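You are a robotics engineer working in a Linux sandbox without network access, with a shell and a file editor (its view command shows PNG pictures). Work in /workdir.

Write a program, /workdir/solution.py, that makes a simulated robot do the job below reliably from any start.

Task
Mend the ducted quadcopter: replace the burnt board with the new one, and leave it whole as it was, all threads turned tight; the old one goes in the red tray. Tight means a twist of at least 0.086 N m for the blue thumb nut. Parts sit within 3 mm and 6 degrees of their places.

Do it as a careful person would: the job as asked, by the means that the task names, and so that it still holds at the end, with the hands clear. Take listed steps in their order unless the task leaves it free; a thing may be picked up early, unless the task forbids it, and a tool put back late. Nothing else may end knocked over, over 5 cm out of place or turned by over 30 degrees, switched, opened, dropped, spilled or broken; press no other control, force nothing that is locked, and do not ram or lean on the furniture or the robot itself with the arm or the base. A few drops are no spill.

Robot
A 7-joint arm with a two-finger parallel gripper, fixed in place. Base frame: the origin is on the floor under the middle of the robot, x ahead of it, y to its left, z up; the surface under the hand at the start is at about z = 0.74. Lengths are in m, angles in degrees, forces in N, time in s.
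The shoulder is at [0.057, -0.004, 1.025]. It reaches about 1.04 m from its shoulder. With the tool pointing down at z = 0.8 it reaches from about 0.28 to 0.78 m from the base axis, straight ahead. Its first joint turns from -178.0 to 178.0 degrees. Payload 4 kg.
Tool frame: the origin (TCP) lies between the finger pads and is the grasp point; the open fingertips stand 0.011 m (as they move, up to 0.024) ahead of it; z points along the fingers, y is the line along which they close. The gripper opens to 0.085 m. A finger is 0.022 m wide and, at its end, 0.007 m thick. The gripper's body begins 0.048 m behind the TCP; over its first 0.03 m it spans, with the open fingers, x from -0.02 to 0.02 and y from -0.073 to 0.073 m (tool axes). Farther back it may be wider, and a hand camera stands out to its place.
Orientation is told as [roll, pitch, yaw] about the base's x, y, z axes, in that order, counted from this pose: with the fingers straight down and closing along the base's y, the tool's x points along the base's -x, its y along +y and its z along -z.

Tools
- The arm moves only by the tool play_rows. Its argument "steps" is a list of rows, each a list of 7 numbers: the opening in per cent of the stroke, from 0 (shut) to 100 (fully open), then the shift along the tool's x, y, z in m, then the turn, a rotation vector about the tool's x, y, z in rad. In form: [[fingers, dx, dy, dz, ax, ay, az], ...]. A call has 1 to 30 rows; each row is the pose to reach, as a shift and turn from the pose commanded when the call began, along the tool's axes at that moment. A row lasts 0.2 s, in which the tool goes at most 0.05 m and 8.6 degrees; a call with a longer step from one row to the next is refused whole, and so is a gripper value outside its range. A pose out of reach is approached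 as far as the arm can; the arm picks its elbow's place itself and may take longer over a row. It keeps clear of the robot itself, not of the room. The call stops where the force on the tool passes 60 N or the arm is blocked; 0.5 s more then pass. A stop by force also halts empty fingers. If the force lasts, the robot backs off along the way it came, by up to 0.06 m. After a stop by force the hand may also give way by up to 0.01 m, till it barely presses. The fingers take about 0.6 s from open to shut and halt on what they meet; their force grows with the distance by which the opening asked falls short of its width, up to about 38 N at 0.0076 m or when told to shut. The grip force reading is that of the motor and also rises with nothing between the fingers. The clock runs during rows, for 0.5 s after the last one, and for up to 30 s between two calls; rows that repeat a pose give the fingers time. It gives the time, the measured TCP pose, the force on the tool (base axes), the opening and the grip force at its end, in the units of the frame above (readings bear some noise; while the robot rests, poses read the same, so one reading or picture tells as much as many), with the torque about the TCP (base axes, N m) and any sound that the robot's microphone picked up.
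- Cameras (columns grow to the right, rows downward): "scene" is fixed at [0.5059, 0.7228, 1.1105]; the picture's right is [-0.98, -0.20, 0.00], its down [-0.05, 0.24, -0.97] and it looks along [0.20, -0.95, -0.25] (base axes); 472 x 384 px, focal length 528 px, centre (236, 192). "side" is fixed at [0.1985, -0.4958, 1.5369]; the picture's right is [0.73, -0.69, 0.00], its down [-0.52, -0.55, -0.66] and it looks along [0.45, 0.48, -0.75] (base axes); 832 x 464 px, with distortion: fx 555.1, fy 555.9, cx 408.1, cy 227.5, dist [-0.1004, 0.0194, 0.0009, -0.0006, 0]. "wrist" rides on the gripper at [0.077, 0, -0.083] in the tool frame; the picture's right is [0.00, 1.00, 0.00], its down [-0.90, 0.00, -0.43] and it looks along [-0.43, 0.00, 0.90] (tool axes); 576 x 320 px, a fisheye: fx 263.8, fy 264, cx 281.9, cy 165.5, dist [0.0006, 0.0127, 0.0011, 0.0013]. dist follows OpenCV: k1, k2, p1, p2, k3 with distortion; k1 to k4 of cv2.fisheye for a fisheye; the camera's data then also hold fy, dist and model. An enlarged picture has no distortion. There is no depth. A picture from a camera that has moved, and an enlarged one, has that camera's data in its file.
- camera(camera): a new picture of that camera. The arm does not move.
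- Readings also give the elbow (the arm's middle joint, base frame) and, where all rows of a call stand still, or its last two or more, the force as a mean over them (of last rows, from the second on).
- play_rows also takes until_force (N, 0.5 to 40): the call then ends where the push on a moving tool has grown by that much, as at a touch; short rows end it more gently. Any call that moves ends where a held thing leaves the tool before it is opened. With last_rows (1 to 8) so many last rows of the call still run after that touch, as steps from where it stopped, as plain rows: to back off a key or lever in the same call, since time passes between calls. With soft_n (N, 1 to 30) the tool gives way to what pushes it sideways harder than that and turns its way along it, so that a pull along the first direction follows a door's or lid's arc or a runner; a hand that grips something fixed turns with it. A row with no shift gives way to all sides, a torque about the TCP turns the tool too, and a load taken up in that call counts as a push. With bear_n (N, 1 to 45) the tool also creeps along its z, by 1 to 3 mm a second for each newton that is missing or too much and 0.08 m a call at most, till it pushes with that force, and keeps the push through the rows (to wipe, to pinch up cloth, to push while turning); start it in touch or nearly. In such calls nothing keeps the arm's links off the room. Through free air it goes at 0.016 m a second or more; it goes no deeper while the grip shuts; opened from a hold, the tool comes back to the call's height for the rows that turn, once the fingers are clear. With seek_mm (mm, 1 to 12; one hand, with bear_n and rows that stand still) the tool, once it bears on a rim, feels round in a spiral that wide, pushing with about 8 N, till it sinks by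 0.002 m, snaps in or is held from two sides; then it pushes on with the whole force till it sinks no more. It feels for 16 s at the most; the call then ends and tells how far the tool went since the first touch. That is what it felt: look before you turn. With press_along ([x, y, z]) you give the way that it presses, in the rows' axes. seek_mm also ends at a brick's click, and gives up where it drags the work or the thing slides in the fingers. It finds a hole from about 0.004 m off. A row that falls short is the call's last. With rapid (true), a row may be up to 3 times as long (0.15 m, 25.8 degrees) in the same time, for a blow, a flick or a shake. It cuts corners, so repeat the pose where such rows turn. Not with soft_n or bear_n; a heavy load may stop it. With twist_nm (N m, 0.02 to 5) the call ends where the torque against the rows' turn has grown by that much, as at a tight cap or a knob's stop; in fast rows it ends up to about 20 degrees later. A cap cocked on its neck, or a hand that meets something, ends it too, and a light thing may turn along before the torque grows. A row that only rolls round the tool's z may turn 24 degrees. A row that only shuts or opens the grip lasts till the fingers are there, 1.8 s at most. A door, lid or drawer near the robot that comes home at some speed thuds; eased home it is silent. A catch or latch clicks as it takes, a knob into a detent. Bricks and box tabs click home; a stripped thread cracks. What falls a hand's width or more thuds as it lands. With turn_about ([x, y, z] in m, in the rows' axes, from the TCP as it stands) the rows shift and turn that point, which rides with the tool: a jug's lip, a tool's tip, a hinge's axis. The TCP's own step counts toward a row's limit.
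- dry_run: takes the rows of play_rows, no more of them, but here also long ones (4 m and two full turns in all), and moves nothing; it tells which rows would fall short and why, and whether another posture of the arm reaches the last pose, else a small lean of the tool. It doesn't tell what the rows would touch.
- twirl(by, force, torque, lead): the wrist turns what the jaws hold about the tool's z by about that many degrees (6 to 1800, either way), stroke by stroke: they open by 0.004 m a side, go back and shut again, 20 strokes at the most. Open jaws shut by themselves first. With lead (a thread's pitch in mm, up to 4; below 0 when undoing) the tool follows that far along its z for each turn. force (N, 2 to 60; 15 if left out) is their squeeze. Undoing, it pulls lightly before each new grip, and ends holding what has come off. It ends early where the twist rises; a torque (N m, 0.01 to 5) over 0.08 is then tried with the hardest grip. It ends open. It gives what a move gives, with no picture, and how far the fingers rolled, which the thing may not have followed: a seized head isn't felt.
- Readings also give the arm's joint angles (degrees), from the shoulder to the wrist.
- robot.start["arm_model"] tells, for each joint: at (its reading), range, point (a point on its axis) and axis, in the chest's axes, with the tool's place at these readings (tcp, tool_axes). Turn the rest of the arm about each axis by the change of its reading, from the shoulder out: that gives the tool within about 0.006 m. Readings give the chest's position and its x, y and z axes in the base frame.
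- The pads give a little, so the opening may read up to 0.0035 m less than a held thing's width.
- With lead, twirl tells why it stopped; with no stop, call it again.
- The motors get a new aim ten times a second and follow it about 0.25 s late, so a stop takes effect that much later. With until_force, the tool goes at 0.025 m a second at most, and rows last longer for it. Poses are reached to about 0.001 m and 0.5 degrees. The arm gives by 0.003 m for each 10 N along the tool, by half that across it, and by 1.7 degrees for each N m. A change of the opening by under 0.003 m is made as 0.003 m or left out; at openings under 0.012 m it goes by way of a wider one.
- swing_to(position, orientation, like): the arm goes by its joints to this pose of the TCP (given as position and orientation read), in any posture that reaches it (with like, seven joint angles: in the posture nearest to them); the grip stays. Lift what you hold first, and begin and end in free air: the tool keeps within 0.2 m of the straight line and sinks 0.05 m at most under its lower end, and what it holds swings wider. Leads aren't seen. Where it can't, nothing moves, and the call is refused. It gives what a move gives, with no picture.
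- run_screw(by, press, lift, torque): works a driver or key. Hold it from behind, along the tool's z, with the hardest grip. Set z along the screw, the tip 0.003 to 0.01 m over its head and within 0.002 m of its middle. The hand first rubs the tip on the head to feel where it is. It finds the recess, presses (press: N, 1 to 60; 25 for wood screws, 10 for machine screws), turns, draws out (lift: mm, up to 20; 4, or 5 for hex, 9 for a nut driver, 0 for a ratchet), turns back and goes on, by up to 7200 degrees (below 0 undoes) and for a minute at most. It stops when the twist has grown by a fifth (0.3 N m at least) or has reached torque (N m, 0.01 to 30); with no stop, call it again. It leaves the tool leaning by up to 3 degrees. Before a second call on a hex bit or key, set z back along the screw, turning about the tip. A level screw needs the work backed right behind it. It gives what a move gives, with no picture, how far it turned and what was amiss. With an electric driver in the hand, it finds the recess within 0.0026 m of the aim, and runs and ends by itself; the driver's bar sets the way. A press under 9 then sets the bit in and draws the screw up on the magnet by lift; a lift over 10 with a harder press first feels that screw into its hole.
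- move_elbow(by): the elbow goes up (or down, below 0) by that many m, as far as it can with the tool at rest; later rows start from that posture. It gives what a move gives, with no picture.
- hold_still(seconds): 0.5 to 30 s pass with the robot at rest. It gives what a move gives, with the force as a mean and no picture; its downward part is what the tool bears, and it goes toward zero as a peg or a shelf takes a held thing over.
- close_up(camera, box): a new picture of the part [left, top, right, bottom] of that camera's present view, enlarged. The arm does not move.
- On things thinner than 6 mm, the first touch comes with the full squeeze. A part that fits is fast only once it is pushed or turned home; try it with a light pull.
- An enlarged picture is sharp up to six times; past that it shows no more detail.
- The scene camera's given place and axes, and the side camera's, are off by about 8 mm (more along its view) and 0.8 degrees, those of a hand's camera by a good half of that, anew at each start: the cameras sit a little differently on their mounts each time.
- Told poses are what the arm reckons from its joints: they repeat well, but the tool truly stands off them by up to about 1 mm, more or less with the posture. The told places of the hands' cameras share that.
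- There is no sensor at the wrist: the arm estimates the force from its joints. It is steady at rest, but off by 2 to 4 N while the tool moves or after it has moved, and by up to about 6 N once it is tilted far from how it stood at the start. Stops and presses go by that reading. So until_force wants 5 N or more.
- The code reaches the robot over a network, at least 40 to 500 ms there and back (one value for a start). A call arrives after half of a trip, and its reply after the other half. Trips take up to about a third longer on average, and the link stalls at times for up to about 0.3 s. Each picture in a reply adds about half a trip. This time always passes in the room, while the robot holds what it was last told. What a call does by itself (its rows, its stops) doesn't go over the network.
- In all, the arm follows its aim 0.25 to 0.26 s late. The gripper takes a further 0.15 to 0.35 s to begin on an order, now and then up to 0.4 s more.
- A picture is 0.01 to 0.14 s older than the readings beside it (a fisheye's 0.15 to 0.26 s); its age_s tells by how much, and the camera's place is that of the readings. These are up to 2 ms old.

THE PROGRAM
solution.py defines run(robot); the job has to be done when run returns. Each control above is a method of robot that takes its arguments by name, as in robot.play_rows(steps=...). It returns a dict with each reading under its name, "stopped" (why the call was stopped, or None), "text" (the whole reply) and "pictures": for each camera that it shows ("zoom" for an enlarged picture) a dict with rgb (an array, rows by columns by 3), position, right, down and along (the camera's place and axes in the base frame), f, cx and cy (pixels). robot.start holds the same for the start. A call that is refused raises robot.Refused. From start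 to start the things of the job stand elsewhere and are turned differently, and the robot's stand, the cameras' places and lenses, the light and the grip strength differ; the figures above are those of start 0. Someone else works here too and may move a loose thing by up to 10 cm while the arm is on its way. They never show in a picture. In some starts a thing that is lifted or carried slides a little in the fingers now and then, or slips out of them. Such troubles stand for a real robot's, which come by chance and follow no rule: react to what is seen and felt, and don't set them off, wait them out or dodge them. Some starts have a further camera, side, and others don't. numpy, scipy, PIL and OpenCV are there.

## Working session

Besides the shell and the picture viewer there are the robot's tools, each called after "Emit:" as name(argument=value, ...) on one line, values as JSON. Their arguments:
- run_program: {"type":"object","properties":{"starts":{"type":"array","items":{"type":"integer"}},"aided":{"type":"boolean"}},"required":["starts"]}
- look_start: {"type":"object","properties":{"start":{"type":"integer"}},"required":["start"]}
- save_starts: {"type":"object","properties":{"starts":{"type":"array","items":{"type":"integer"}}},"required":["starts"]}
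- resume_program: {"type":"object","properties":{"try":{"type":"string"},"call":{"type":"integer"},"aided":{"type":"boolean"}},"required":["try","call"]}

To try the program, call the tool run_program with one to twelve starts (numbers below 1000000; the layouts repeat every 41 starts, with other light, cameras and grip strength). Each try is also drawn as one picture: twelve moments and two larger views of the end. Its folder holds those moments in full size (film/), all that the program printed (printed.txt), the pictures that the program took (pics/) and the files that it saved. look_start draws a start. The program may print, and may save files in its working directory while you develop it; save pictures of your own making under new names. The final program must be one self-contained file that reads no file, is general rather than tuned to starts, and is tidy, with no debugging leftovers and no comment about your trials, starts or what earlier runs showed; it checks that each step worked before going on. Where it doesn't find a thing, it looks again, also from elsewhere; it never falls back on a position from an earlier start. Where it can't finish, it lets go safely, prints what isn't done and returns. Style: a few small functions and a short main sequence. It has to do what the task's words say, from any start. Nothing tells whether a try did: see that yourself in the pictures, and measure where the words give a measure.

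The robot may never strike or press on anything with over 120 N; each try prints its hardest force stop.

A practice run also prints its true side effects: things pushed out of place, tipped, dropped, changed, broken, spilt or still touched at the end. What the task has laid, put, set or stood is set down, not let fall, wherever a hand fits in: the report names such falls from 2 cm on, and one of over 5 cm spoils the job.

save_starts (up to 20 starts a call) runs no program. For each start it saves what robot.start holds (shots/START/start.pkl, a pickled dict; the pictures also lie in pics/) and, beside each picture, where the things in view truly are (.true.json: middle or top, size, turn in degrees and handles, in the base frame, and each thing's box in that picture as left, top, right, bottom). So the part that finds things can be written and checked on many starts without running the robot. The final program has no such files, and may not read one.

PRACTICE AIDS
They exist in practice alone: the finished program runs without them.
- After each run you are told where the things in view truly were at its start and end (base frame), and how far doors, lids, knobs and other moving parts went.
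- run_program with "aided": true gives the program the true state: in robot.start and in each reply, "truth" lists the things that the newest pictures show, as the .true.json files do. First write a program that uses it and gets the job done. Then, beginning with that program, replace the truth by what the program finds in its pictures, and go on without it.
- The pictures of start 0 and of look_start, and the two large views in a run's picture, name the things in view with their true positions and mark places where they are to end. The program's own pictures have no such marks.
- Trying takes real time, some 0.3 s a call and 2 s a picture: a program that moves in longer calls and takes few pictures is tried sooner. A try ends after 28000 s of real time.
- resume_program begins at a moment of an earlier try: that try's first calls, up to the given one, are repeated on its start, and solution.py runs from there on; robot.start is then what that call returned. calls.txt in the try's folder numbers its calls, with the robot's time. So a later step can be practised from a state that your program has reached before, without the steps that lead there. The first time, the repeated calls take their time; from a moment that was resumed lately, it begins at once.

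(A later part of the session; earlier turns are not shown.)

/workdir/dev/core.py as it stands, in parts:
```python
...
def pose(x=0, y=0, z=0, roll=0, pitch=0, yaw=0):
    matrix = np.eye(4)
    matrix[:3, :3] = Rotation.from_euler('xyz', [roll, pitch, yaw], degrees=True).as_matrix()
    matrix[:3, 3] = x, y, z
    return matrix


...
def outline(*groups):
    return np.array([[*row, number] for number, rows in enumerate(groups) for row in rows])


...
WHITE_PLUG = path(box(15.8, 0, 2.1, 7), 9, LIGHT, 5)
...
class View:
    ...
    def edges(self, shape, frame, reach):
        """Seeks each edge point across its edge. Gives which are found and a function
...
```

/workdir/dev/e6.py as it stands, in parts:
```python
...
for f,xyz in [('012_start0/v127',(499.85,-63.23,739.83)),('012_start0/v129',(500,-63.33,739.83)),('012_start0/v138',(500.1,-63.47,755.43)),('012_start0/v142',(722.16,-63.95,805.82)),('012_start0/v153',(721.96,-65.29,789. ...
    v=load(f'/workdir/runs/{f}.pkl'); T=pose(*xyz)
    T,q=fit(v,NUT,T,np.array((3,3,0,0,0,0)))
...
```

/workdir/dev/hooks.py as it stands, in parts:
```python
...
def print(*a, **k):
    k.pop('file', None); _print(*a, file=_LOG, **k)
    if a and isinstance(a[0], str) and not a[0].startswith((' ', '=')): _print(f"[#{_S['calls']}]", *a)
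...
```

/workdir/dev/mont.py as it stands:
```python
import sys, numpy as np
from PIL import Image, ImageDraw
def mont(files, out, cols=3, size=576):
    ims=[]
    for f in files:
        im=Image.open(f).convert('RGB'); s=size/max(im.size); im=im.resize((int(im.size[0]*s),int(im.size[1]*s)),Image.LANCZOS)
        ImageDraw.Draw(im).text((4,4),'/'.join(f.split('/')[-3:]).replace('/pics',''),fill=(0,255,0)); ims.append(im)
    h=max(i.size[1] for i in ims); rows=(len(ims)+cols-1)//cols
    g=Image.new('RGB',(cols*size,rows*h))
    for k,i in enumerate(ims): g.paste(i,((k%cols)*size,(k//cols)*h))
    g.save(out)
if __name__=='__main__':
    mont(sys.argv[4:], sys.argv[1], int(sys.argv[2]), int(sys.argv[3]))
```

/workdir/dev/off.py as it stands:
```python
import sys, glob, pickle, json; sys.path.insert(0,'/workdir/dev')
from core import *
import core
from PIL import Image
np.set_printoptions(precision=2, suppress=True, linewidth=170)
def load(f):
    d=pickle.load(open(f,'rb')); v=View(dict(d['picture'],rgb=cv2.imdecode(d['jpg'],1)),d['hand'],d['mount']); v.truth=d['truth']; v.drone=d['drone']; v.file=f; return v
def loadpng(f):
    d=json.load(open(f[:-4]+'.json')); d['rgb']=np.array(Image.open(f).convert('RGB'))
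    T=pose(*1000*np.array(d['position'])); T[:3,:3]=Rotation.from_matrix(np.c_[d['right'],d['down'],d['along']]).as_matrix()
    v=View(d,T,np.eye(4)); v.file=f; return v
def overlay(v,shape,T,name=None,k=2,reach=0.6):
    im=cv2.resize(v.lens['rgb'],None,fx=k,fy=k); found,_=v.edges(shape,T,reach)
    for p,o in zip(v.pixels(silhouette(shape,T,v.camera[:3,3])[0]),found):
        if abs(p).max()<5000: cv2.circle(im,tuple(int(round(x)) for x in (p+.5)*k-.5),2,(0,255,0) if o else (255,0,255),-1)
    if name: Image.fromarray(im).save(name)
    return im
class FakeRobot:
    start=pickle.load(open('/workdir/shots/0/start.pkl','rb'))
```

```bash
cd /workdir; echo ---19; sed -n '/===== remove_nut/,$p' runs/013_start19/log.txt | cut -c1-200; echo ---10;  sed -n '/===== remove_old/,$p' runs/013_start10/log.txt | cut -c1-200; echo ---16;  sed -n '/===== remove_old/,$p' runs/013_start16/log.txt | cut -c1-200 | head -24;  echo ---27;  sed -n '/===== remove_old/,$p' runs/013_start27/log.txt | cut -c1-200 | head -20
```

```text
---19
===== remove_nut after call 32 cpu 4
  #33 t40 play_rows {'n': 10, 'g': 85} -> [61.51  0.19 66.01 -0.    0.4  -0.31] F[-3.5, -0.6, -1.5] w85.1 j7 -7
  #34 t41 play_rows {'n': 1, 'g': 85} -> [61.2  -1.21 68.01 -0.    0.3   0.09] F[-3.1, 1.2, -2.2] w85.1 j7 -6
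  #35 t43 play_rows {'n': 4, 'g': 27} -> [62.1  -0.91 68.71  0.2  -0.1   0.09] F[-1.6, 0.1, -1.1] w27.6 j7 -6
  #36 t44 play_rows {'until_force': 7, 'n': 5, 'g': 27} -> [61.41  0.09 46.01  0.2   0.    0.09] F[-2.3, -0.3, 0.3] w27.6 j7 -6
    fit v37 n160 q0.43 [0.43] res0.039 at [-0.08 -0.27 -0.25  0.    0.   -0.12] moved [-0.08 -0.27 -0.25  0.    0.   -0.12]
  #38 t47 play_rows {'until_force': 7, 'n': 8, 'g': 27} -> [61.98 -0.01 30.87 -0.3   0.2  -0.29] F[-1.2, -0.1, -0.4] w27.6 j7 -7
  #39 t114 twirl {'by': -1440, 'lead': -0.8, 'force': 25} -> [  62.38    0.49   33.77    1.      0.5  -169.79] F[-3.5, -1.4, -0.6] w27.9 j7 164
      > fingers rolled: -731.0
      > strokes: 6
  #40 t183 twirl {'by': -1440, 'lead': -0.8, 'force': 25} -> [  61.58    0.19   35.07    0.2     0.3  -169.79] F[-3.6, -3.5, -2.2] w27.9 j7 165
      > fingers rolled: -720.0
      > strokes: 5
  #41 t250 twirl {'by': -1440, 'lead': -0.8, 'force': 25} -> [  61.88    0.19   41.77   -0.3     0.5  -169.79] F[-4.5, 0.4, -0.3] w18.1 j7 165
      > fingers rolled: -720.0
      > strokes: 5
      > stopped: it has come off its thread and is still held
  #42 t251 play_rows {'n': 4, 'g': 0} -> [  61.88    0.29   41.57   -0.3     0.5  -169.79] F[-4.5, 0.4, -0.5] w18.1 j7 165
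  #43 t253 play_rows {'n': 6, 'g': 0} -> [  62.08    0.49   57.67   -0.3     0.6  -169.79] F[0.5, -0.3, -0.2] w18.1 j7 166
  #44 t254 play_rows {'n': 1, 'g': 0} -> [  61.58   -0.01   67.57   -0.3     0.5  -169.79] F[-1.7, -1.0, 0.5] w18.1 j7 166
  #45 t256 play_rows {'n': 22, 'g': 0} -> [  15.28   -0.82   67.07   -0.3     0.5  -135.39] F[-1.2, -0.3, -1.2] w18.1 j7 175
      > out of reach, approached as far as the arm can: row 6 (row 6: joint 7 at its end (1 is at the shoulder); short by 0.01 m and 9.0 degrees)
remove_nut: the arm fell short of its goal
  #46 t257 play_rows {'n': 19, 'g': 0} -> [  12.98    0.78   66.67   -0.3     0.5  -134.49] F[-2.8, 0.4, -0.9] w18.1 j7 175
      > out of reach, approached as far as the arm can: row 1 (row 1: joint 7 at its end (1 is at the shoulder); short by 0.007 m and 7.0 degrees)
Stopped: the arm fell short of its goal. Not done: remove_nut, remove_canopy, remove_old_board, fit_new_board, fit_canopy, tighten_nut
---10
===== remove_old_board after call 60 cpu 4
   grasp burnt board [ 0.    0.   23.54  0.    0.    0.  ] clear 4.0 reach 63.9 twist -7
  #61 t308 play_rows {'n': 9, 'g': 59} -> [-0.09  0.29 66.95 -0.    0.4   0.3 ] F[-1.3, -0.8, 0.9] w58.5 j7 1
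  #62 t310 play_rows {'n': 4, 'g': 48} -> [-0.29 -0.11 67.75  0.1  -0.2   0.3 ] F[-1.3, -0.5, 0.7] w48.5 j7 1
    fit v63 n152 q0.95 [0.95, 1.0] res0.072 at [-0.22  0.39 -0.17  0.06 -0.09  0.03] moved [ 0.19  0.28  0.29  0.06 -0.09 -0.04]
    fit v63 n152 q0.95 [0.95, 1.0] res0.073 at [-0.26  0.38 -0.22  0.    0.    0.05] moved [-0.04 -0.01 -0.05  0.    0.    0.01]
   burnt board seen [711.03  84.99 786.92   0.     0.     0.24] {'centre': [0.71, 0.085, 0.791], 'yaw': -90.0, 'tilt': 0, 'foot_top_z': [0.787, 0.796]}
  #64 t311 play_rows {'until_force': 7, 'n': 4, 'g': 48} -> [ 0.01  1.19 51.65 -0.    0.3  -0.3 ] F[0.2, -0.4, 1.6] w48.5 j7 0
    fit v65 n152 q0.94 [0.94, 1.0] res0.078 at [-0.05  0.61 -0.28  0.08 -0.13  0.02] moved [ 0.21  0.22 -0.06  0.08 -0.13 -0.03]
    fit v65 n152 q0.95 [0.95, 1.0] res0.084 at [-0.14  0.59 -0.38  0.    0.    0.03] moved [-0.08 -0.01 -0.1   0.    0.    0.02]
   burnt board seen [711.15  85.2  786.76   0.     0.     0.23] {'centre': [0.71, 0.085, 0.791], 'yaw': -90.0, 'tilt': 0, 'foot_top_z': [0.787, 0.796]}
  #66 t313 play_rows {'until_force': 7, 'n': 4, 'g': 48} -> [-0.39  0.09 35.25  0.1   0.    0.2 ] F[-0.7, -0.6, 1.4] w48.5 j7 1
  #67 t315 play_rows {'until_force': 7, 'n': 7, 'g': 48} -> [ 0.21  0.09 23.35  0.1  -0.1   0.2 ] F[-0.7, -0.8, 1.8] w48.5 j7 1
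  #68 t317 play_rows {'n': 4, 'g': 0} -> [ 0.01  0.69 23.15 -0.3  -0.1   0.2 ] F[-0.8, -0.5, 1.4] w40.0 j7 1
  #69 t319 play_rows {'n': 6, 'g': 0} -> [-0.19  0.79 40.05 -0.3  -0.2   0.2 ] F[-1.9, 0.1, 0.0] w40.0 j7 1
    fit v70 n152 q0.87 [0.87, 1.0] res0.081 at [-0.54  0.62 16.81 -0.01 -0.25  0.44] moved [-0.25 -0.07  0.29 -0.01 -0.15  0.41]
   burnt board NOT seen  {'centre': [0.71, 0.085, 0.808], 'yaw': -90.0, 'tilt': 0, 'foot_top_z': [0.804, 0.813]}
    fit v70 n152 q0.87 [0.87, 1.0] res0.081 at [-0.54  0.62 16.81 -0.01 -0.25  0.44] moved [-0.25 -0.07  0.29 -0.01 -0.15  0.41]
   burnt board NOT seen  {'centre': [0.71, 0.085, 0.808], 'yaw': -90.0, 'tilt': 0, 'foot_top_z': [0.804, 0.813]}
remove_old_board: the burnt board does not sit well in the fingers
  #71 t320 play_rows {'n': 1, 'g': 0} -> [-0.19  1.19 66.65 -0.3   0.    0.2 ] F[-1.9, -1.3, -0.5] w40.0 j7 0
  #72 t322 play_rows {'n': 7, 'g': 0} -> [-163.06  -79.75   68.65   -0.2    -0.2     0.1 ] F[-0.1, -0.4, -0.1] w40.0 j7 12
  #73 t325 play_rows {'until_force': 7, 'n': 16, 'g': 0} -> [-161.67  -81.96  -11.45   -0.3    -0.1     0.1 ] F[-1.3, 0.1, 1.1] w40.0 j7 14
    fit v74 n152 q0.88 [0.88, 1.0] res0.080 at [-162.08  -82.13  -34.72   -0.01   -0.16    0.34] moved [-0.26 -0.08  0.27 -0.01 -0.16  0.41]
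   burnt board NOT seen  {'centre': [0.548, 0.002, 0.757], 'yaw': -90.0, 'tilt': 0, 'foot_top_z': [0.752, 0.761]}
    fit v74 n152 q0.88 [0.88, 1.0] res0.080 at [-162.08  -82.13  -34.72   -0.01   -0.16    0.34] moved [-0.26 -0.08  0.27 -0.01 -0.16  0.41]
   burnt board NOT seen  {'centre': [0.548, 0.002, 0.757], 'yaw': -90.0, 'tilt': 0, 'foot_top_z': [0.752, 0.761]}
Stopped: the burnt board does not sit well in the fingers. Not done: remove_old_board, fit_new_board, fit_canopy, tighten_nut
---16
===== remove_old_board after call 60 cpu 4
   grasp burnt board [ 0.    0.   23.54  0.    0.    0.  ] clear 3.5 reach 64.4 twist -6
  #61 t307 play_rows {'n': 8, 'g': 59} -> [ 0.68  1.32 67.27 -0.4   0.2   0.12] F[3.5, 0.3, -0.8] w58.3 j7 0
  #62 t309 play_rows {'n': 4, 'g': 48} -> [ 0.18  1.33 67.07 -0.3   0.2   0.02] F[3.6, 1.1, -1.2] w48.4 j7 0
    fit v63 n152 q0.93 [0.91, 1.0] res0.053 at [ 0.17  0.47  0.42  0.09 -0.06  0.06] moved [-0.24 -0.88 -0.04  0.09 -0.06 -0.04]
   burnt board NOT seen  {'centre': [0.71, 0.085, 0.791], 'yaw': -90.0, 'tilt': 0, 'foot_top_z': [0.787, 0.796]}
    fit v65 n152 q0.86 [0.86, 1.0] res0.074 at [ -25.23 -123.5   -46.91   -0.04   -0.02  175.24] moved [ 0.39  0.29 -0.11 -0.04 -0.02 -1.26]
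    fit v65 n152 q0.08 [0.86, 0.08] res0.086 at [ -25.11 -123.4   -46.74    0.02    0.09  -94.76] moved [ 0.18 -0.27  0.06  0.02  0.09 -1.27]
    fit v65 n152 q0.00 [0.86, 0.0] res0.090 at [ -25.1  -123.38  -46.71    0.09   -0.02   -4.76] moved [-0.26 -0.16  0.09  0.09 -0.02 -1.26]
    fit v65 n152 q0.25 [0.27, 0.25] res0.129 at [ -26.19 -124.21  -50.23    0.03   -1.57  160.24] moved [ 0.66  2.31 -3.43  0.03 -1.57 -1.26]
   burnt board NOT seen  {'centre': [0.71, 0.085, 0.791], 'yaw': -90.0, 'tilt': 0, 'foot_top_z': [0.787, 0.796]}
    fit v66 n152 q0.16 [0.16, 0.58] res0.170 at [-28.76   2.45 -43.98   6.53   5.46   4.72] moved [ 0.27  0.65  2.82  6.53  5.46 -1.8 ]
    fit v66 n152 q0.06 [0.05, 0.79] res0.117 at [ -20.63  -12.27   -2.16   14.9    -6.48 -121.02] moved [-13.86  24.9   44.64  14.9   -6.48   2.46]
    fit v66 n152 q0.18 [0.19, 0.38] res0.155 at [-22.45  -0.57 -35.99 -12.24  -0.61  -5.27] moved [  6.5    0.62  10.81 -12.24  -0.61   3.22]
    fit v66 n152 q0.19 [0.19, 0.25] res0.138 at [-31.93   3.91 -50.25  -4.53  -2.98  17.62] moved [-0.91  0.39 -3.45 -4.53 -2.98  1.1 ]
   burnt board NOT seen  {'centre': [0.71, 0.085, 0.791], 'yaw': -90.0, 'tilt': 0, 'foot_top_z': [0.787, 0.796]}
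    fit v67 n152 q0.02 [0.02, 0.42] res0.032 at [-134.21   24.56  -46.82   19.87   13.45 -171.62] moved [-4.28  4.9  -0.02 19.87 13.45  0.21]
    fit v67 n152 q0.05 [0.03, 0.29] res0.135 at [-138.81  -22.99  -46.26   -1.95   -2.42  158.3 ] moved [-0.31 -1.36  0.54 -1.95 -2.42 -4.87]
    fit v67 n152 q0.05 [0.05, 0.33] res0.016 at [-139.26    0.13  -47.06   -5.87    0.16 -130.77] moved [-3.84 -3.85 -0.26 -5.87  0.16 16.06]
    fit v67 n152 q0.05 [0.04, 0.33] res0.035 at [-137.59   -4.82  -47.05    0.37    0.77 -127.87] moved [-2.31 -1.   -0.25  0.37  0.77  3.95]
   burnt board NOT seen  {'centre': [0.71, 0.085, 0.791], 'yaw': -90.0, 'tilt': 0, 'foot_top_z': [0.787, 0.796]}
  #68 t312 play_rows {'n': 8, 'g': 48} -> [-114.11  -12.72  253.07    0.1   -15.1     6.42] F[1.8, -0.6, -2.1] w48.4 j7 7
    fit v70 n152 q0.50 [0.54, 0.46] res0.167 at [-4.85  1.91 -3.46  4.05 20.81  2.29] moved [-9.81 -0.09 43.34  4.05 20.81 -4.05]
    fit v70 n152 q0.28 [0.28, 0.29] res0.157 at [  2.04   1.86 -34.58   9.83  13.32 -15.12] moved [-3.24  0.78 12.22  9.83 13.32  3.55]
---27
===== remove_old_board after call 61 cpu 4
   grasp burnt board [ 0.    0.   23.54  0.    0.    0.  ] clear 4.3 reach 115.5 twist 6
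  #62 t320 play_rows {'n': 1, 'g': 59} -> [-195.37  116.28   67.99   -0.3     0.      6.33] F[-0.7, -0.7, -0.4] w58.5 j7 3
  #63 t322 play_rows {'n': 8, 'g': 59} -> [-0.02 -0.49 67.79 -0.1   0.6   0.13] F[-1.9, 0.8, 0.7] w58.5 j7 10
  #64 t324 play_rows {'n': 4, 'g': 48} -> [-0.82  0.31 67.29  0.1   0.1   0.13] F[-0.4, 0.2, -0.2] w48.5 j7 10
    fit v65 n152 q0.94 [0.94, 1.0] res0.066 at [-0.42 -0.28  0.64 -0.03 -0.05  0.06] moved [-0.3  -0.2   0.17 -0.03 -0.05  0.02]
   burnt board NOT seen  {'centre': [0.66, -0.065, 0.791], 'yaw': -90.0, 'tilt': 0, 'foot_top_z': [0.787, 0.796]}
    fit v67 n152 q0.18 [0.15, 0.62] res0.182 at [-31.41   0.35 -45.23   3.13   6.     5.01] moved [-0.46  0.63  1.57  3.13  6.    0.89]
    fit v67 n152 q0.01 [0.02, 0.67] res0.012 at [ -50.54  -13.76  -47.37    1.56   -1.33 -126.14] moved [ 1.6   0.19 -0.57  1.56 -1.33 -5.26]
    fit v67 n152 q0.21 [0.2, 0.21] res0.194 at [-33.37   2.33 -49.2   -4.83  -3.68  16.2 ] moved [-1.27  0.92 -2.4  -4.83 -3.68  2.09]
    fit v67 n152 q0.15 [0.16, 0.17] res0.108 at [-32.96  -4.72 -47.38  14.77  -1.42 -19.97] moved [ 0.07 -0.47 -0.58 14.77 -1.42 -4.08]
   burnt board NOT seen  {'centre': [0.66, -0.065, 0.791], 'yaw': -90.0, 'tilt': 0, 'foot_top_z': [0.787, 0.796]}
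    fit v68 n152 q0.02 [0.01, 0.29] res0.070 at [-129.45   -0.83  -47.79   11.94    3.79  171.26] moved [-0.58  2.16 -0.99 11.94  3.79 -1.44]
    fit v68 n152 q0.05 [0.04, 0.29] res0.159 at [-140.74  -26.77  -47.25    1.27    2.96  166.45] moved [ 0.01  0.14 -0.45  1.27  2.96  3.76]
    fit v68 n152 q0.02 [0.02, 0.33] res0.008 at [-139.99   -1.85  -47.19   -2.16    2.57 -131.24] moved [-1.82 -0.65 -0.39 -2.16  2.57  1.06]
    fit v68 n152 q0.03 [0.03, 0.33] res0.015 at [-139.57   -4.21  -46.82   -1.68   -2.88  123.55] moved [ 0.27 -0.37 -0.02 -1.68 -2.88  0.86]
   burnt board NOT seen  {'centre': [0.66, -0.065, 0.791], 'yaw': -90.0, 'tilt': 0, 'foot_top_z': [0.787, 0.796]}
  #69 t327 play_rows {'n': 7, 'g': 48} -> [-63.13   7.47 254.99  -0.2  -15.2   -5.27] F[-0.3, -0.2, -1.3] w48.5 j7 4
    fit v71 n152 q0.96 [0.96, 1.0] res0.051 at [134.87  65.63 -46.22   0.21   0.05  20.59] moved [-0.21  0.09  0.58  0.21  0.05  0.45]
    fit v71 n152 q0.04 [0.96, 0.04] res0.049 at [134.71  65.56 -45.85   0.05  -0.22 110.59] moved [ 0.08  0.37  0.95  0.05 -0.22  0.45]
```

```bash
cd /workdir/dev; cat > e7.py <<'E'
from off import *
fs=[]
for f,xyz in [('013_start10/v070',(-0.54,0.62,16.81)),('013_start16/v063',(0.17,0.47,0.42)),('013_start27/v065',(-0.42,-0.28,0.64)),('011_start0/v063',(0.13,-0.22,0.04)),('011_start0/v094',(-0.41,-0.41,18.96)),('013_start16/v065',(-25.23,-123.5,-46.91,0,0,175.24))]:
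    v=load(f'/workdir/runs/{f}.pkl'); T=v.drone@pose(*xyz)
    overlay(v,outline(WHITE_PLUG),T,f'/tmp/n{len(fs)}.png'); fs.append(f'/tmp/n{len(fs)}.png')
    print(f,v.edges(outline(WHITE_PLUG),T,0.6)[0].mean())
import mont; mont.mont(fs,'/tmp/m.png',3,480)
E
python3 e7.py
```

```text
013_start10/v070 0.75
013_start16/v063 0.7
013_start27/v065 0.7
011_start0/v063 0.3
011_start0/v094 0.95
013_start16/v065 1.0
```

View /tmp/m.png

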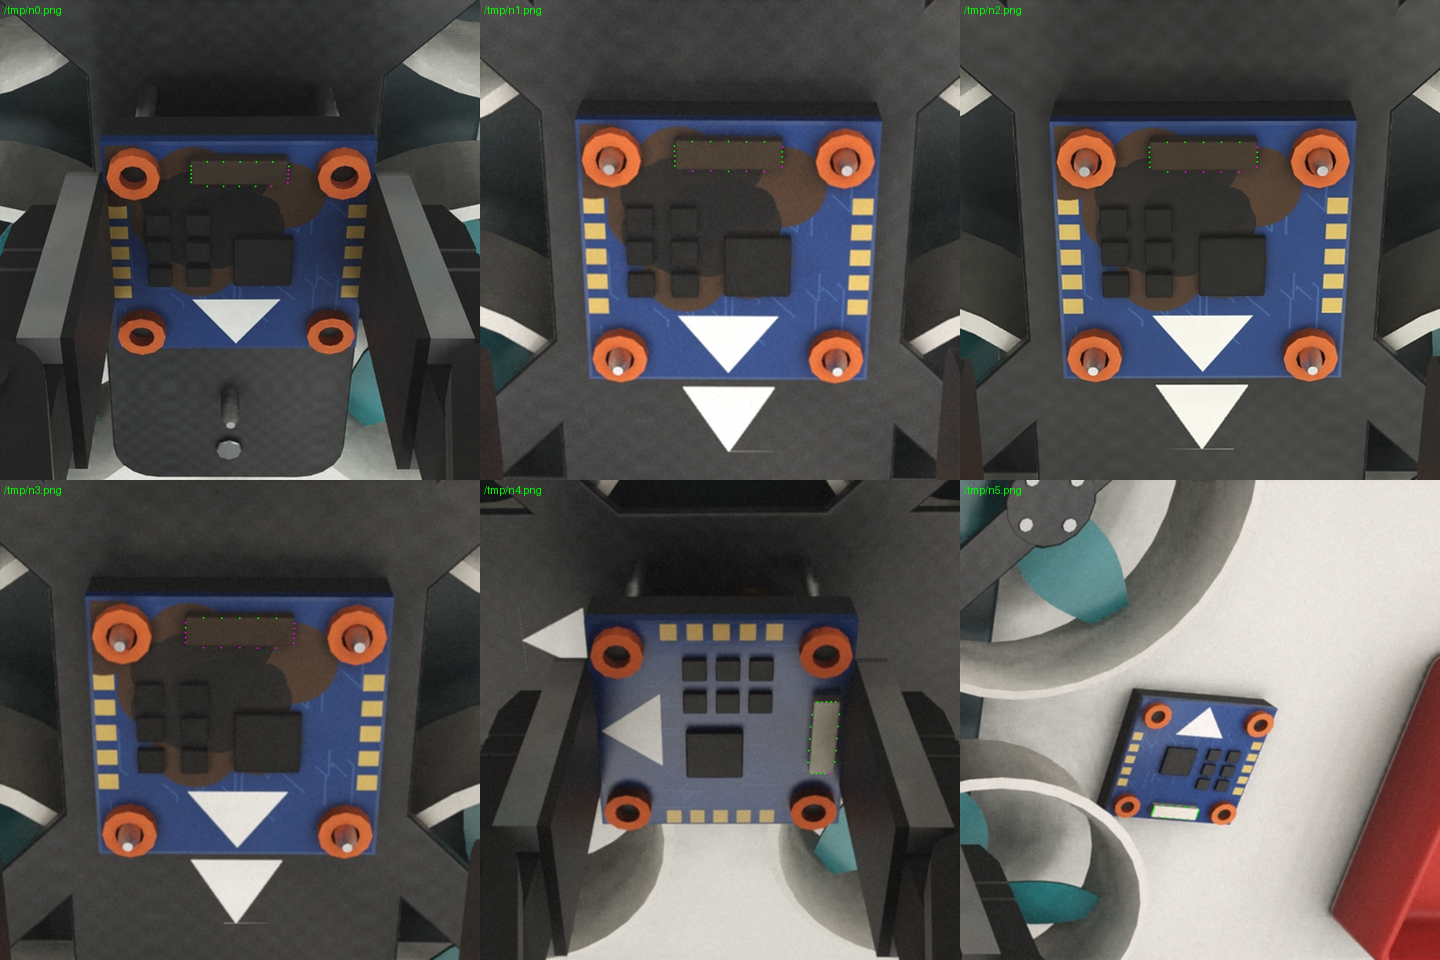

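```bash
cd /workdir; f() { grep -v "^    fit" | cut -c1-190; }; echo ---3; sed -n '/===== remove_old/,/===== fit_canopy/p' runs/013_start3/log.txt | f | head -150
```

```text
---3
===== remove_old_board after call 61 cpu 4
   grasp burnt board [ 0.    0.   23.54  0.    0.    0.  ] clear 4.2 reach 157.5 twist 10
  #62 t322 play_rows {'n': 8, 'g': 59} -> [ 0.12 -0.36 67.15  0.2   0.4   0.07] F[1.8, 2.3, 0.4] w58.4 j7 14
  #63 t324 play_rows {'n': 4, 'g': 48} -> [ 0.12 -0.26 67.85 -0.2  -0.    0.07] F[1.4, 2.3, -0.3] w48.5 j7 14
   burnt board seen [ 608.98 -114.42  786.01    0.      0.     -0.26] {'centre': [0.61, -0.115, 0.791], 'yaw': -90.0, 'tilt': 0, 'foot_top_z': [0.787, 0.796]}
  #65 t326 play_rows {'until_force': 7, 'n': 3, 'g': 48} -> [-0.38  0.24 52.65  0.2  -0.3   0.07] F[1.9, -0.2, 1.5] w48.5 j7 14
   burnt board seen [ 609.12 -114.6   786.2     0.      0.     -0.25] {'centre': [0.61, -0.115, 0.791], 'yaw': -90.0, 'tilt': 0, 'foot_top_z': [0.787, 0.796]}
  #67 t327 play_rows {'until_force': 7, 'n': 4, 'g': 48} -> [ 0.73 -0.76 36.35  0.1   0.3   0.07] F[1.9, -0.1, 0.5] w48.5 j7 14
  #68 t329 play_rows {'until_force': 7, 'n': 6, 'g': 48} -> [ 0.52 -0.46 24.55 -0.2  -0.1   0.57] F[0.9, 2.5, 0.8] w48.5 j7 14
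  #69 t331 play_rows {'n': 4, 'g': 0} -> [ 0.72 -0.56 24.85 -0.2  -0.1   0.37] F[0.8, 2.0, 0.1] w39.9 j7 14
  #70 t333 play_rows {'n': 6, 'g': 0} -> [ 0.52 -0.66 41.05 -0.2  -0.1   0.37] F[1.7, 1.4, 1.0] w39.9 j7 14
   burnt board seen [ 608.91 -114.53  801.99    0.19   -0.08   -0.23] {'centre': [0.61, -0.115, 0.808], 'yaw': -90.0, 'tilt': 0, 'foot_top_z': [0.803, 0.812]}
   held [ -0.53   0.35 -24.31   0.38   0.02  -0.23] was [ -0.52   0.18 -23.9    0.2    0.1   -0.25]
  #72 t334 play_rows {'n': 1, 'g': 0} -> [ 0.33 -0.86 67.45 -0.2  -0.1   0.37] F[1.2, 0.9, -0.1] w39.9 j7 14
  #73 t336 play_rows {'n': 9, 'g': 0} -> [ -40.42 -253.63   67.15    0.     -0.2     0.37] F[0.7, 1.2, -0.4] w39.9 j7 37
   tray seen [ 567.01 -364.6   733.53    0.      0.     -0.23] {'top': [0.57, -0.365, 0.743], 'yaw': -90.0}
  #75 t338 play_rows {'n': 1, 'g': 0} -> [ -40.15 -250.33   68.55   -0.6     0.2    -0.13] F[-0.2, 1.5, -0.3] w39.9 j7 36
  #76 t340 play_rows {'until_force': 7, 'n': 16, 'g': 0} -> [ -39.85 -250.33   35.85   -0.5     0.2    -0.13] F[2.8, 0.5, 1.0] w0.0 j7 36
      > stopped in row 7: the held thing left the tool; the commanded pose is now the measured one
remove_old_board: the part slipped out of the fingers
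  #77 t341 play_rows {'n': 4, 'g': 8} -> [ -39.85 -250.23   35.65   -0.5     0.2    -0.13] F[3.0, 0.8, 0.6] w7.9 j7 36
  #78 t342 play_rows {'n': 2, 'g': 8} -> [ -40.15 -249.83   68.45   -0.6     0.2    -0.13] F[2.1, 1.3, 0.6] w7.9 j7 36
   grasp burnt board [ 0.    0.   23.54  0.    0.    0.  ] clear 18.8 reach 157.8 twist 10
  #79 t345 play_rows {'n': 9, 'g': 8} -> [-0.18 -0.26 67.65  0.2  -0.1   0.37] F[0.1, 0.2, 1.3] w7.9 j7 14
  #80 t346 play_rows {'n': 4, 'g': 48} -> [ 0.92 -0.55 68.05  0.3  -0.1   0.37] F[0.2, 0.9, 1.6] w47.9 j7 14
   burnt board NOT seen  
   burnt board seen [ 648.68   16.2   738.57    0.      0.   -121.2 ] {'centre': [0.569, -0.369, 0.748], 'yaw': -90.0, 'tilt': 0, 'foot_top_z': [0.744, 0.753]}
   grasp burnt board [-14.     0.    23.54   0.     0.     0.  ] clear 3.8 reach 122.7 twist -124
  #84 t352 play_rows {'n': 17, 'g': 48} -> [  46.09  142.84   67.95    0.     -0.3  -121.13] F[0.0, 1.8, -0.5] w47.9 j7 -107
  #85 t353 play_rows {'n': 4, 'g': 48} -> [  45.99  142.44   67.75   -0.     -0.2  -121.03] F[0.0, 1.8, -0.5] w47.9 j7 -107
   burnt board NOT seen  {'centre': [0.569, -0.369, 0.748], 'yaw': -90.0, 'tilt': 0, 'foot_top_z': [0.744, 0.753]}
   burnt board NOT seen  
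   burnt board NOT seen  
  #90 t358 play_rows {'n': 15, 'g': 48} -> [-19.4    3.81 254.35   0.1  -15.3   -9.93] F[2.2, 1.7, -0.9] w47.9 j7 6
   burnt board NOT seen  {'centre': [0.569, -0.369, 0.748], 'yaw': -90.0, 'tilt': 0, 'foot_top_z': [0.744, 0.753]}
   burnt board NOT seen  {'centre': [0.569, -0.369, 0.748], 'yaw': -90.0, 'tilt': 0, 'foot_top_z': [0.744, 0.753]}
   burnt board seen [ 567.44 -367.25  742.43    0.      0.     -0.2 ] {'centre': [0.569, -0.369, 0.748], 'yaw': -90.0, 'tilt': 0, 'foot_top_z': [0.744, 0.753]}
   grasp burnt board [ 0.    0.   23.54  0.    0.    0.  ] clear -13.9 reach 93.6 twist 33
  #95 t363 play_rows {'n': 11, 'g': 48} -> [ -42.22 -254.04   67.45   -0.1     0.2    -0.23] F[1.1, 0.8, -0.2] w47.9 j7 40
  #96 t364 play_rows {'n': 1, 'g': 48} -> [ -39.73 -253.32   68.45    0.3    -0.1     0.27] F[0.5, 1.7, -0.6] w47.9 j7 40
  #97 t365 play_rows {'n': 4, 'g': 48} -> [ -39.63 -253.42   68.45    0.3    -0.1     0.27] F[0.5, 1.7, -0.7] w47.9 j7 40
   burnt board seen [ 567.73 -368.77  742.93    0.      0.     -0.5 ] {'centre': [0.569, -0.369, 0.748], 'yaw': -90.0, 'tilt': 0, 'foot_top_z': [0.744, 0.753]}
  #99 t368 play_rows {'until_force': 7, 'n': 12, 'g': 48} -> [ -39.92 -254.73   10.05   -0.      0.3    -0.23] F[2.1, 1.1, -1.4] w47.9 j7 41
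   burnt board seen [ 567.36 -368.42  742.53    0.      0.     -0.49] {'centre': [0.569, -0.369, 0.748], 'yaw': -90.0, 'tilt': 0, 'foot_top_z': [0.744, 0.753]}
  #101 t370 play_rows {'until_force': 7, 'n': 4, 'g': 48} -> [ -39.82 -254.83   -7.15   -0.3    -0.1    -0.23] F[0.9, 1.5, 0.9] w47.9 j7 41
  #102 t372 play_rows {'until_force': 7, 'n': 7, 'g': 48} -> [ -40.02 -254.33  -19.45    0.2    -0.1    -0.13] F[2.3, 1.0, 0.8] w47.9 j7 41
  #103 t374 play_rows {'n': 4, 'g': 0} -> [ -39.72 -254.32  -18.45    0.1    -0.1    -0.13] F[2.2, 0.2, 3.1] w39.9 j7 41
  #104 t376 play_rows {'n': 6, 'g': 0} -> [ -40.12 -254.03   -2.95    0.1    -0.1    -0.13] F[0.2, 1.5, 0.0] w39.9 j7 41
   burnt board seen [ 567.77 -367.54  758.19    0.26   -0.01   -0.83] {'centre': [0.569, -0.368, 0.764], 'yaw': -91.0, 'tilt': 0, 'foot_top_z': [0.759, 0.768]}
   held [  0.62   0.33 -24.11   0.16   0.09  -0.33] was [ -0.18  -0.26 -24.27  -0.1    0.1    0.01]
  #106 t377 play_rows {'n': 3, 'g': 0} -> [ -39.82 -254.13   68.15    0.1     0.     -0.13] F[0.4, -0.2, 1.5] w39.9 j7 40
  #107 t378 play_rows {'n': 1, 'g': 0} -> [ -41.24 -251.23   68.15    0.1    -0.1     0.37] F[0.8, 1.2, 0.5] w39.9 j7 40
   tray seen [ 567.05 -364.03  736.84    0.      0.     -0.22] {'top': [0.57, -0.365, 0.743], 'yaw': -90.0}
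  #109 t382 play_rows {'until_force': 7, 'n': 16, 'g': 0} -> [ -40.84 -250.63   -8.45   -0.2    -0.1     0.27] F[0.6, 0.9, 1.8] w39.9 j7 41
   burnt board seen [ 567.04 -364.24  752.63   -0.05   -0.02   -0.42] {'centre': [0.568, -0.365, 0.759], 'yaw': -90.0, 'tilt': 0, 'foot_top_z': [0.754, 0.763]}
   held [  0.6    0.35 -24.17   0.15   0.08  -0.32] was [  0.62   0.33 -24.11   0.16   0.09  -0.33]
  #111 t385 play_rows {'until_force': 7, 'n': 10, 'g': 0} -> [ -40.44 -251.53  -17.95   -0.2    -0.2    -0.13] F[0.6, 0.3, 6.9] w39.9 j7 40
  #112 t387 play_rows {'n': 4, 'g': 48} -> [ -40.54 -251.33  -17.95   -0.2    -0.1    -0.23] F[1.1, 0.7, 1.3] w48.8 j7 40
  #113 t389 play_rows {'n': 6, 'g': 48} -> [ -40.75 -249.83   64.35   -0.3    -0.2    -0.23] F[1.6, 0.6, 0.9] w48.8 j7 40
===== fit_new_board after call 113 cpu 8
   grasp new board [-14.     0.    23.54   0.     0.     0.  ] clear 8.2 reach 123.0 twist -124
  #114 t390 play_rows {'n': 1, 'g': 48} -> [ -40.75 -249.63   67.25   -0.2    -0.1    -0.23] F[2.0, 0.9, 0.7] w48.8 j7 40
  #115 t394 play_rows {'n': 17, 'g': 48} -> [  44.2   141.73   68.05    0.3    -0.4  -120.63] F[1.8, 0.5, -0.8] w48.8 j7 -104
  #116 t396 play_rows {'n': 4, 'g': 48} -> [  44.29  142.03   68.05    0.2    -0.3  -120.33] F[1.8, 1.1, -0.9] w48.8 j7 -103
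   new board seen [ 648.8    15.64  738.75    0.      0.   -121.09] {'centre': [0.649, 0.015, 0.744], 'yaw': 149.0, 'tilt': 0, 'foot_top_z': [0.74, 0.749]}
  #118 t399 play_rows {'until_force': 7, 'n': 13, 'g': 48} -> [  46.69  142.15    5.65   -0.2     0.4  -120.83] F[0.5, 2.6, -0.4] w48.8 j7 -102
   new board seen [ 648.86   15.56  738.56    0.      0.   -121.14] {'centre': [0.649, 0.015, 0.744], 'yaw': 149.0, 'tilt': 0, 'foot_top_z': [0.74, 0.749]}
  #120 t401 play_rows {'until_force': 7, 'n': 4, 'g': 48} -> [  45.69  142.54  -11.75   -0.3    -0.2  -120.83] F[2.0, 0.4, 2.4] w48.8 j7 -102
  #121 t403 play_rows {'until_force': 7, 'n': 6, 'g': 48} -> [  46.9   141.85  -22.55    0.2    -0.3  -120.83] F[1.4, 2.0, 0.2] w48.8 j7 -101
  #122 t404 play_rows {'n': 4, 'g': 0} -> [  46.99  142.15  -22.15    0.2     0.2  -120.83] F[1.2, 2.0, 0.5] w39.9 j7 -101
  #123 t406 play_rows {'n': 6, 'g': 0} -> [  46.5   141.55   -6.35    0.2     0.2  -120.83] F[0.6, -0.2, 1.8] w39.9 j7 -101
   new board seen [ 649.44   15.27  754.44   -0.19    0.02 -121.69] {'centre': [0.65, 0.015, 0.76], 'yaw': 149.0, 'tilt': 0, 'foot_top_z': [0.756, 0.765]}
   held [ 13.75   0.18 -24.41  -0.38  -0.18  -0.49] was [ 14.58  -0.59 -24.49  -0.2   -0.2    0.06]
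  #125 t408 play_rows {'n': 3, 'g': 0} -> [  46.09  142.24   67.95    0.2     0.1  -120.73] F[1.2, 0.6, -0.1] w39.9 j7 -104
  #126 t411 play_rows {'n': 14, 'g': 0} -> [-186.09  -75.08   68.75    0.3     0.1   -23.53] F[0.9, 0.0, 0.6] w39.9 j7 12
  #127 t415 play_rows {'until_force': 7, 'n': 16, 'g': 0} -> [-186.1   -74.08  -11.25    0.3     0.3   -23.03] F[1.1, 1.4, 0.7] w39.9 j7 16
   new board seen [ 434.99 -192.11  749.53    0.14    0.11  -23.94] {'centre': [0.436, -0.193, 0.755], 'yaw': -114.0, 'tilt': 0, 'foot_top_z': [0.751, 0.76]}
   held [ 13.8    0.22 -24.4   -0.16  -0.19  -0.54] was [ 13.75   0.18 -24.41  -0.38  -0.18  -0.49]
  #129 t418 play_rows {'until_force': 7, 'n': 10, 'g': 0} -> [-185.8   -73.37  -21.75    0.3     0.3   -23.03] F[0.2, 1.1, 1.4] w39.9 j7 17
      > stopped in row 10: the force on the tool changed by as much as was asked; the commanded pose now lies on the row's line, as far along as the tool got
  #130 t420 play_rows {'n': 4, 'g': 48} -> [-185.7   -73.37  -21.75    0.3     0.3   -23.03] F[0.2, 1.0, 1.1] w48.8 j7 17
  #131 t422 play_rows {'n': 6, 'g': 48} -> [-186.51  -73.28   68.35    0.3     0.    -23.03] F[0.7, 1.8, -0.1] w48.8 j7 13
   grasp new board [ 0.    0.   23.54  0.    0.    0.  ] clear 30.2 reach 291.7 twist -0
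  #132 t423 play_rows {'n': 1, 'g': 48} -> [-172.47  -78.59   67.85   -0.2     0.2   -23.53] F[2.1, 3.2, 1.2] w48.8 j7 12
  #133 t424 play_rows {'n': 4, 'g': 48} -> [-172.47  -78.69   67.85   -0.2     0.1   -23.53] F[2.0, 3.1, 1.3] w48.8 j7 12
   new board seen [ 435.59 -191.3   739.44    0.      0.    -23.91] {'centre': [0.436, -0.192, 0.744], 'yaw': -114.0, 'tilt': 0, 'foot_top_z': [0.74, 0.749]}
  #135 t428 play_rows {'until_force': 7, 'n': 13, 'g': 48} -> [-172.57  -78.59    6.65    0.3     0.1   -23.53] F[1.9, 1.3, 0.5] w48.8 j7 14
   new board seen [ 435.44 -191.43  739.23    0.      0.    -23.86] {'centre': [0.436, -0.192, 0.744], 'yaw': -114.0, 'tilt': 0, 'foot_top_z': [0.74, 0.749]}
  #137 t429 play_rows {'until_force': 7, 'n': 4, 'g': 48} -> [-173.17  -77.89  -10.25   -0.1    -0.1   -23.63] F[1.5, 0.8, 1.6] w48.8 j7 14
  #138 t431 play_rows {'until_force': 7, 'n': 7, 'g': 48} -> [-172.67  -78.09  -22.75   -0.1    -0.1   -23.63] F[1.6, 1.5, 1.4] w48.8 j7 15
  #139 t433 play_rows {'n': 4, 'g': 0} -> [-172.77  -78.39  -22.95   -0.1    -0.1   -23.63] F[1.9, 1.7, 1.0] w39.9 j7 15
  #140 t435 play_rows {'n': 6, 'g': 0} -> [-172.97  -78.49   -6.95   -0.2    -0.1   -23.63] F[0.2, 2.1, 1.4] w39.9 j7 14
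   new board seen [ 435.4  -191.2   755.22    0.03    0.25  -24.48] {'centre': [0.436, -0.192, 0.761], 'yaw': -114.0, 'tilt': 0, 'foot_top_z': [0.756, 0.765]}
   held [ -0.17   0.36 -23.08   0.23   0.36  -0.48] was [ -0.17  -0.05 -23.07   0.1    0.1    0.14]
  #142 t437 play_rows {'n': 3, 'g': 0} -> [-173.27  -78.39   68.35   -0.1    -0.2   -23.63] F[1.4, 0.1, 2.0] w39.9 j7 12
  #143 t439 play_rows {'n': 7, 'g': 0} -> [-0.48  0.34 67.15 -0.4  -0.3   0.57] F[0.5, 0.4, -0.6] w39.9 j7 16
  #144 t440 play_rows {'n': 4, 'g': 0} -> [ 0.62  0.34 42.95 -0.3  -0.4   0.57] F[3.9, 1.4, 1.0] w39.9 j7 16
   new board seen [ 609.52 -113.58  805.19   -0.04   -0.05   -0.25] {'centre': [0.611, -0.114, 0.811], 'yaw': -90.0, 'tilt': 0, 'foot_top_z': [0.806, 0.816]}
   held [ -0.14   0.34 -23.01   0.26   0.36  -0.45] was [ -0.17   0.36 -23.08   0.23   0.36  -0.48]
  #147 t442 play_rows {'n': 3, 'g': 0} -> [ 0.05 -0.86 37.43 -0.3  -0.4   0.43] F[2.0, 0.6, 1.6] w39.9 j7 16
  #148 t446 play_rows {'until_force': 7, 'n': 17, 'g': 0} -> [-0.15 -0.06 23.43  0.   -0.1   0.43] F[0.5, 2.2, 4.9] w39.9 j7 16
  #149 t448 play_rows {'n': 4, 'g': 48} -> [-0.25 -0.06 23.53  0.    0.    0.43] F[1.3, 1.6, -0.2] w48.8 j7 16
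  #150 t449 play_rows {'n': 3, 'g': 48} -> [-0.45  0.04 65.53  0.   -0.1   0.43] F[1.3, 1.4, 1.0] w48.8 j7 16
   new board seen [ 608.66 -113.98  786.05    0.      0.     -0.15] {'centre': [0.61, -0.114, 0.791], 'yaw': -90.0, 'tilt': 0, 'foot_top_z': [0.787, 0.796]}
fit_new_board: the new board does not sit in its place
  #153 t451 play_rows {'n': 4, 'g': 57} -> [-0.17  0.36 65.99  0.    0.    0.4 ] F[1.3, 1.4, 1.3] w56.8 j7 16
  #154 t452 play_rows {'n': 1, 'g': 57} -> [ 0.13  0.37 68.19  0.   -0.1   0.4 ] F[2.2, 1.7, 1.1] w56.8 j7 16
   grasp new board [ 0.    0.   23.54  0.    0.    0.  ] clear 4.2 reach 158.1 twist 10
  #155 t454 play_rows {'n': 4, 'g': 48} -> [ 0.13  0.47 68.19  0.   -0.1   0.4 ] F[2.2, 1.7, 1.1] w47.9 j7 16
   new board seen [ 608.96 -113.88  786.09    0.      0.     -0.16] {'centre': [0.61, -0.114, 0.791], 'yaw': -90.0, 'tilt': 0, 'foot_top_z': [0.787, 0.796]}
  #157 t455 play_rows {'until_force': 7, 'n': 3, 'g': 48} -> [-0.37  0.56 53.79  0.    0.    0.4 ] F[1.8, 1.6, 0.9] w47.5 j7 16
   new board seen [ 608.69 -113.91  786.36    0.      0.     -0.17] {'centre': [0.61, -0.114, 0.791], 'yaw': -90.0, 'tilt': 0, 'foot_top_z': [0.787, 0.796]}
  #159 t457 play_rows {'until_force': 7, 'n': 4, 'g': 48} -> [ 0.23  0.57 37.29  0.    0.   -0.1 ] F[1.4, 1.1, 2.2] w47.5 j7 15
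  #160 t459 play_rows {'until_force': 7, 'n': 7, 'g': 48} -> [ 0.23  0.77 25.69  0.    0.   -0.1 ] F[1.4, 1.0, 2.0] w47.5 j7 16
  #161 t461 play_rows {'n': 4, 'g': 0} -> [ 0.43  0.27 26.09 -0.1  -0.1  -0.2 ] F[2.4, 1.0, 1.6] w39.9 j7 15
  #162 t463 play_rows {'n': 6, 'g': 0} -> [ 0.53  0.47 41.79 -0.1  -0.1  -0.2 ] F[2.4, 2.4, 0.3] w39.9 j7 15
   new board seen [ 608.84 -113.71  801.71    0.11    0.23   -0.55] {'centre': [0.61, -0.114, 0.807], 'yaw': -90.0, 'tilt': 0, 'foot_top_z': [0.803, 0.812]}
   held [ -0.4    0.33 -24.69   0.21   0.33  -0.14] was [ -0.45   0.33 -24.34   0.1    0.1    0.23]
  #164 t464 play_rows {'n': 1, 'g': 0} -> [-0.77  0.46 67.49 -0.1  -0.1  -0.1 ] F[2.1, 2.0, 0.3] w39.9 j7 15
  #165 t465 play_rows {'n': 3, 'g': 0} -> [ 0.63 -0.03 44.19 -0.1  -0.1  -0.2 ] F[0.6, 2.4, 0.6] w39.9 j7 15
   new board seen [ 608.99 -114.19  804.06    0.13    0.16   -0.62] {'centre': [0.61, -0.115, 0.81], 'yaw': -90.0, 'tilt': 0, 'foot_top_z': [0.805, 0.814]}
   held [ -0.35   0.35 -24.74   0.23   0.26  -0.22] was [ -0.4    0.33 -24.69   0.21   0.33  -0.14]
  #168 t467 play_rows {'n': 3, 'g': 0} -> [ 0.01 -0.75 38.56 -0.1  -0.8   0.37] F[2.4, 1.8, 0.4] w39.9 j7 16
  #169 t471 play_rows {'until_force': 7, 'n': 16, 'g': 0} -> [ 1.31 -0.14 25.26 -0.1  -0.1   0.37] F[1.1, 1.3, 4.2] w39.9 j7 16
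  #170 t473 play_rows {'n': 4, 'g': 48} -> [ 1.21 -0.04 23.16 -0.1  -0.1   0.37] F[1.7, 0.9, 1.7] w48.8 j7 16
  #171 t474 play_rows {'n': 3, 'g': 48} -> [ 0.91 -0.14 68.86 -0.1  -0.1   0.37] F[1.1, 2.2, 1.5] w48.8 j7 15
   new board seen [ 609.45 -114.59  786.12    0.      0.     -0.11] {'centre': [0.611, -0.115, 0.791], 'yaw': -90.0, 'tilt': 0, 'foot_top_z': [0.787, 0.796]}
fit_new_board: the new board does not sit in its place
  #174 t476 play_rows {'n': 4, 'g': 57} -> [ 1.03 -0.08 68.7  -0.1  -0.1   0.39] F[1.1, 2.2, 1.6] w56.8 j7 15
  #175 t477 play_rows {'n': 1, 'g': 57} -> [ 1.23 -0.08 68.6  -0.1  -0.1   0.39] F[1.2, 2.2, 1.6] w56.8 j7 15
   grasp new board [  0.     0.    23.54   0.     0.   -90.  ] clear 3.9 reach 157.2 twist -79
  #176 t480 play_rows {'n': 13, 'g': 57} -> [  0.33  -0.08  67.6   -0.2   -0.1  -89.81] F[1.0, 1.6, -0.1] w56.8 j7 -62
  #177 t482 play_rows {'n': 4, 'g': 48} -> [  0.63  -0.28  67.6   -0.2    0.   -89.71] F[1.3, 1.5, 0.0] w47.9 j7 -62
   new board seen [ 610.02 -114.38  785.85    0.      0.     -0.11] {'centre': [0.611, -0.115, 0.791], 'yaw': -90.0, 'tilt': 0, 'foot_top_z': [0.787, 0.796]}
  #179 t484 play_rows {'until_force': 7, 'n': 3, 'g': 48} -> [  2.23   0.23  53.8   -0.2    0.   -89.71] F[0.9, 0.4, 1.0] w47.9 j7 -61
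   new board seen [ 610.68 -114.66  785.94    0.      0.     -0.1 ] {'centre': [0.611, -0.115, 0.791], 'yaw': -90.0, 'tilt': 0, 'foot_top_z': [0.787, 0.796]}
  #181 t485 play_rows {'until_force': 7, 'n': 4, 'g': 48} -> [  1.53   0.22  36.     0.2   -0.4  -90.21] F[1.6, 2.2, 0.7] w47.9 j7 -61
  #182 t487 play_rows {'until_force': 7, 'n': 6, 'g': 48} -> [  2.93  -0.77  25.4    0.1    0.4  -89.81] F[0.9, 1.6, 1.7] w47.9 j7 -60
  #183 t489 play_rows {'n': 4, 'g': 0} -> [  1.73  -0.97  25.3   -0.3    0.4  -89.71] F[-3.4, 2.5, 2.8] w39.9 j7 -60
  #184 t491 play_rows {'n': 6, 'g': 0} -> [  3.43  -0.77  40.6   -0.1    0.4  -89.71] F[1.7, 0.8, 0.1] w39.9 j7 -61
   new board seen [ 612.11 -114.49  801.21    0.07    0.06   -0.28] {'centre': [0.612, -0.115, 0.807], 'yaw': -90.0, 'tilt': 0, 'foot_top_z': [0.802, 0.811]}
   held [ -0.54   0.35 -24.3   -0.33  -0.04  89.72] was [ -0.57   0.71 -24.26  -0.4   -0.3   89.9 ]
  #186 t492 play_rows {'n': 1, 'g': 0} -> [  2.43  -0.97  68.7   -0.1    0.3  -89.71] F[2.6, 2.1, -1.8] w39.9 j7 -62
  #187 t493 play_rows {'n': 1, 'g': 0} -> [ -0.06  -1.18  67.6   -0.1    0.4  -89.71] F[2.1, 1.7, -1.4] w39.9 j7 -61
  #188 t494 play_rows {'n': 4, 'g': 0} -> [  0.03  -0.48  43.2    0.2    0.1  -89.71] F[0.5, 1.1, 2.6] w39.9 j7 -61
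   new board seen [ 608.83 -114.32  803.8    -0.21   -0.22   -0.28] {'centre': [0.609, -0.115, 0.81], 'yaw': -90.0, 'tilt': 0, 'foot_top_z': [0.805, 0.814]}
   held [ -0.54   0.34 -24.3   -0.31  -0.02  89.72] was [ -0.54   0.35 -24.3   -0.33  -0.04  89.72]
  #191 t496 play_rows {'n': 3, 'g': 0} -> [ -0.64  -0.62  39.05  -0.2    0.4  -89.79] F[1.0, 1.2, 1.7] w39.9 j7 -61
  #192 t500 play_rows {'until_force': 7, 'n': 17, 'g': 0} -> [  0.26  -0.82  24.95  -0.1    0.3  -89.79] F[2.0, 2.6, 3.4] w39.9 j7 -60
  #193 t502 play_rows {'n': 4, 'g': 48} -> [  0.06  -0.72  21.85  -0.1    0.4  -89.79] F[1.0, 2.5, 0.6] w48.8 j7 -60
```

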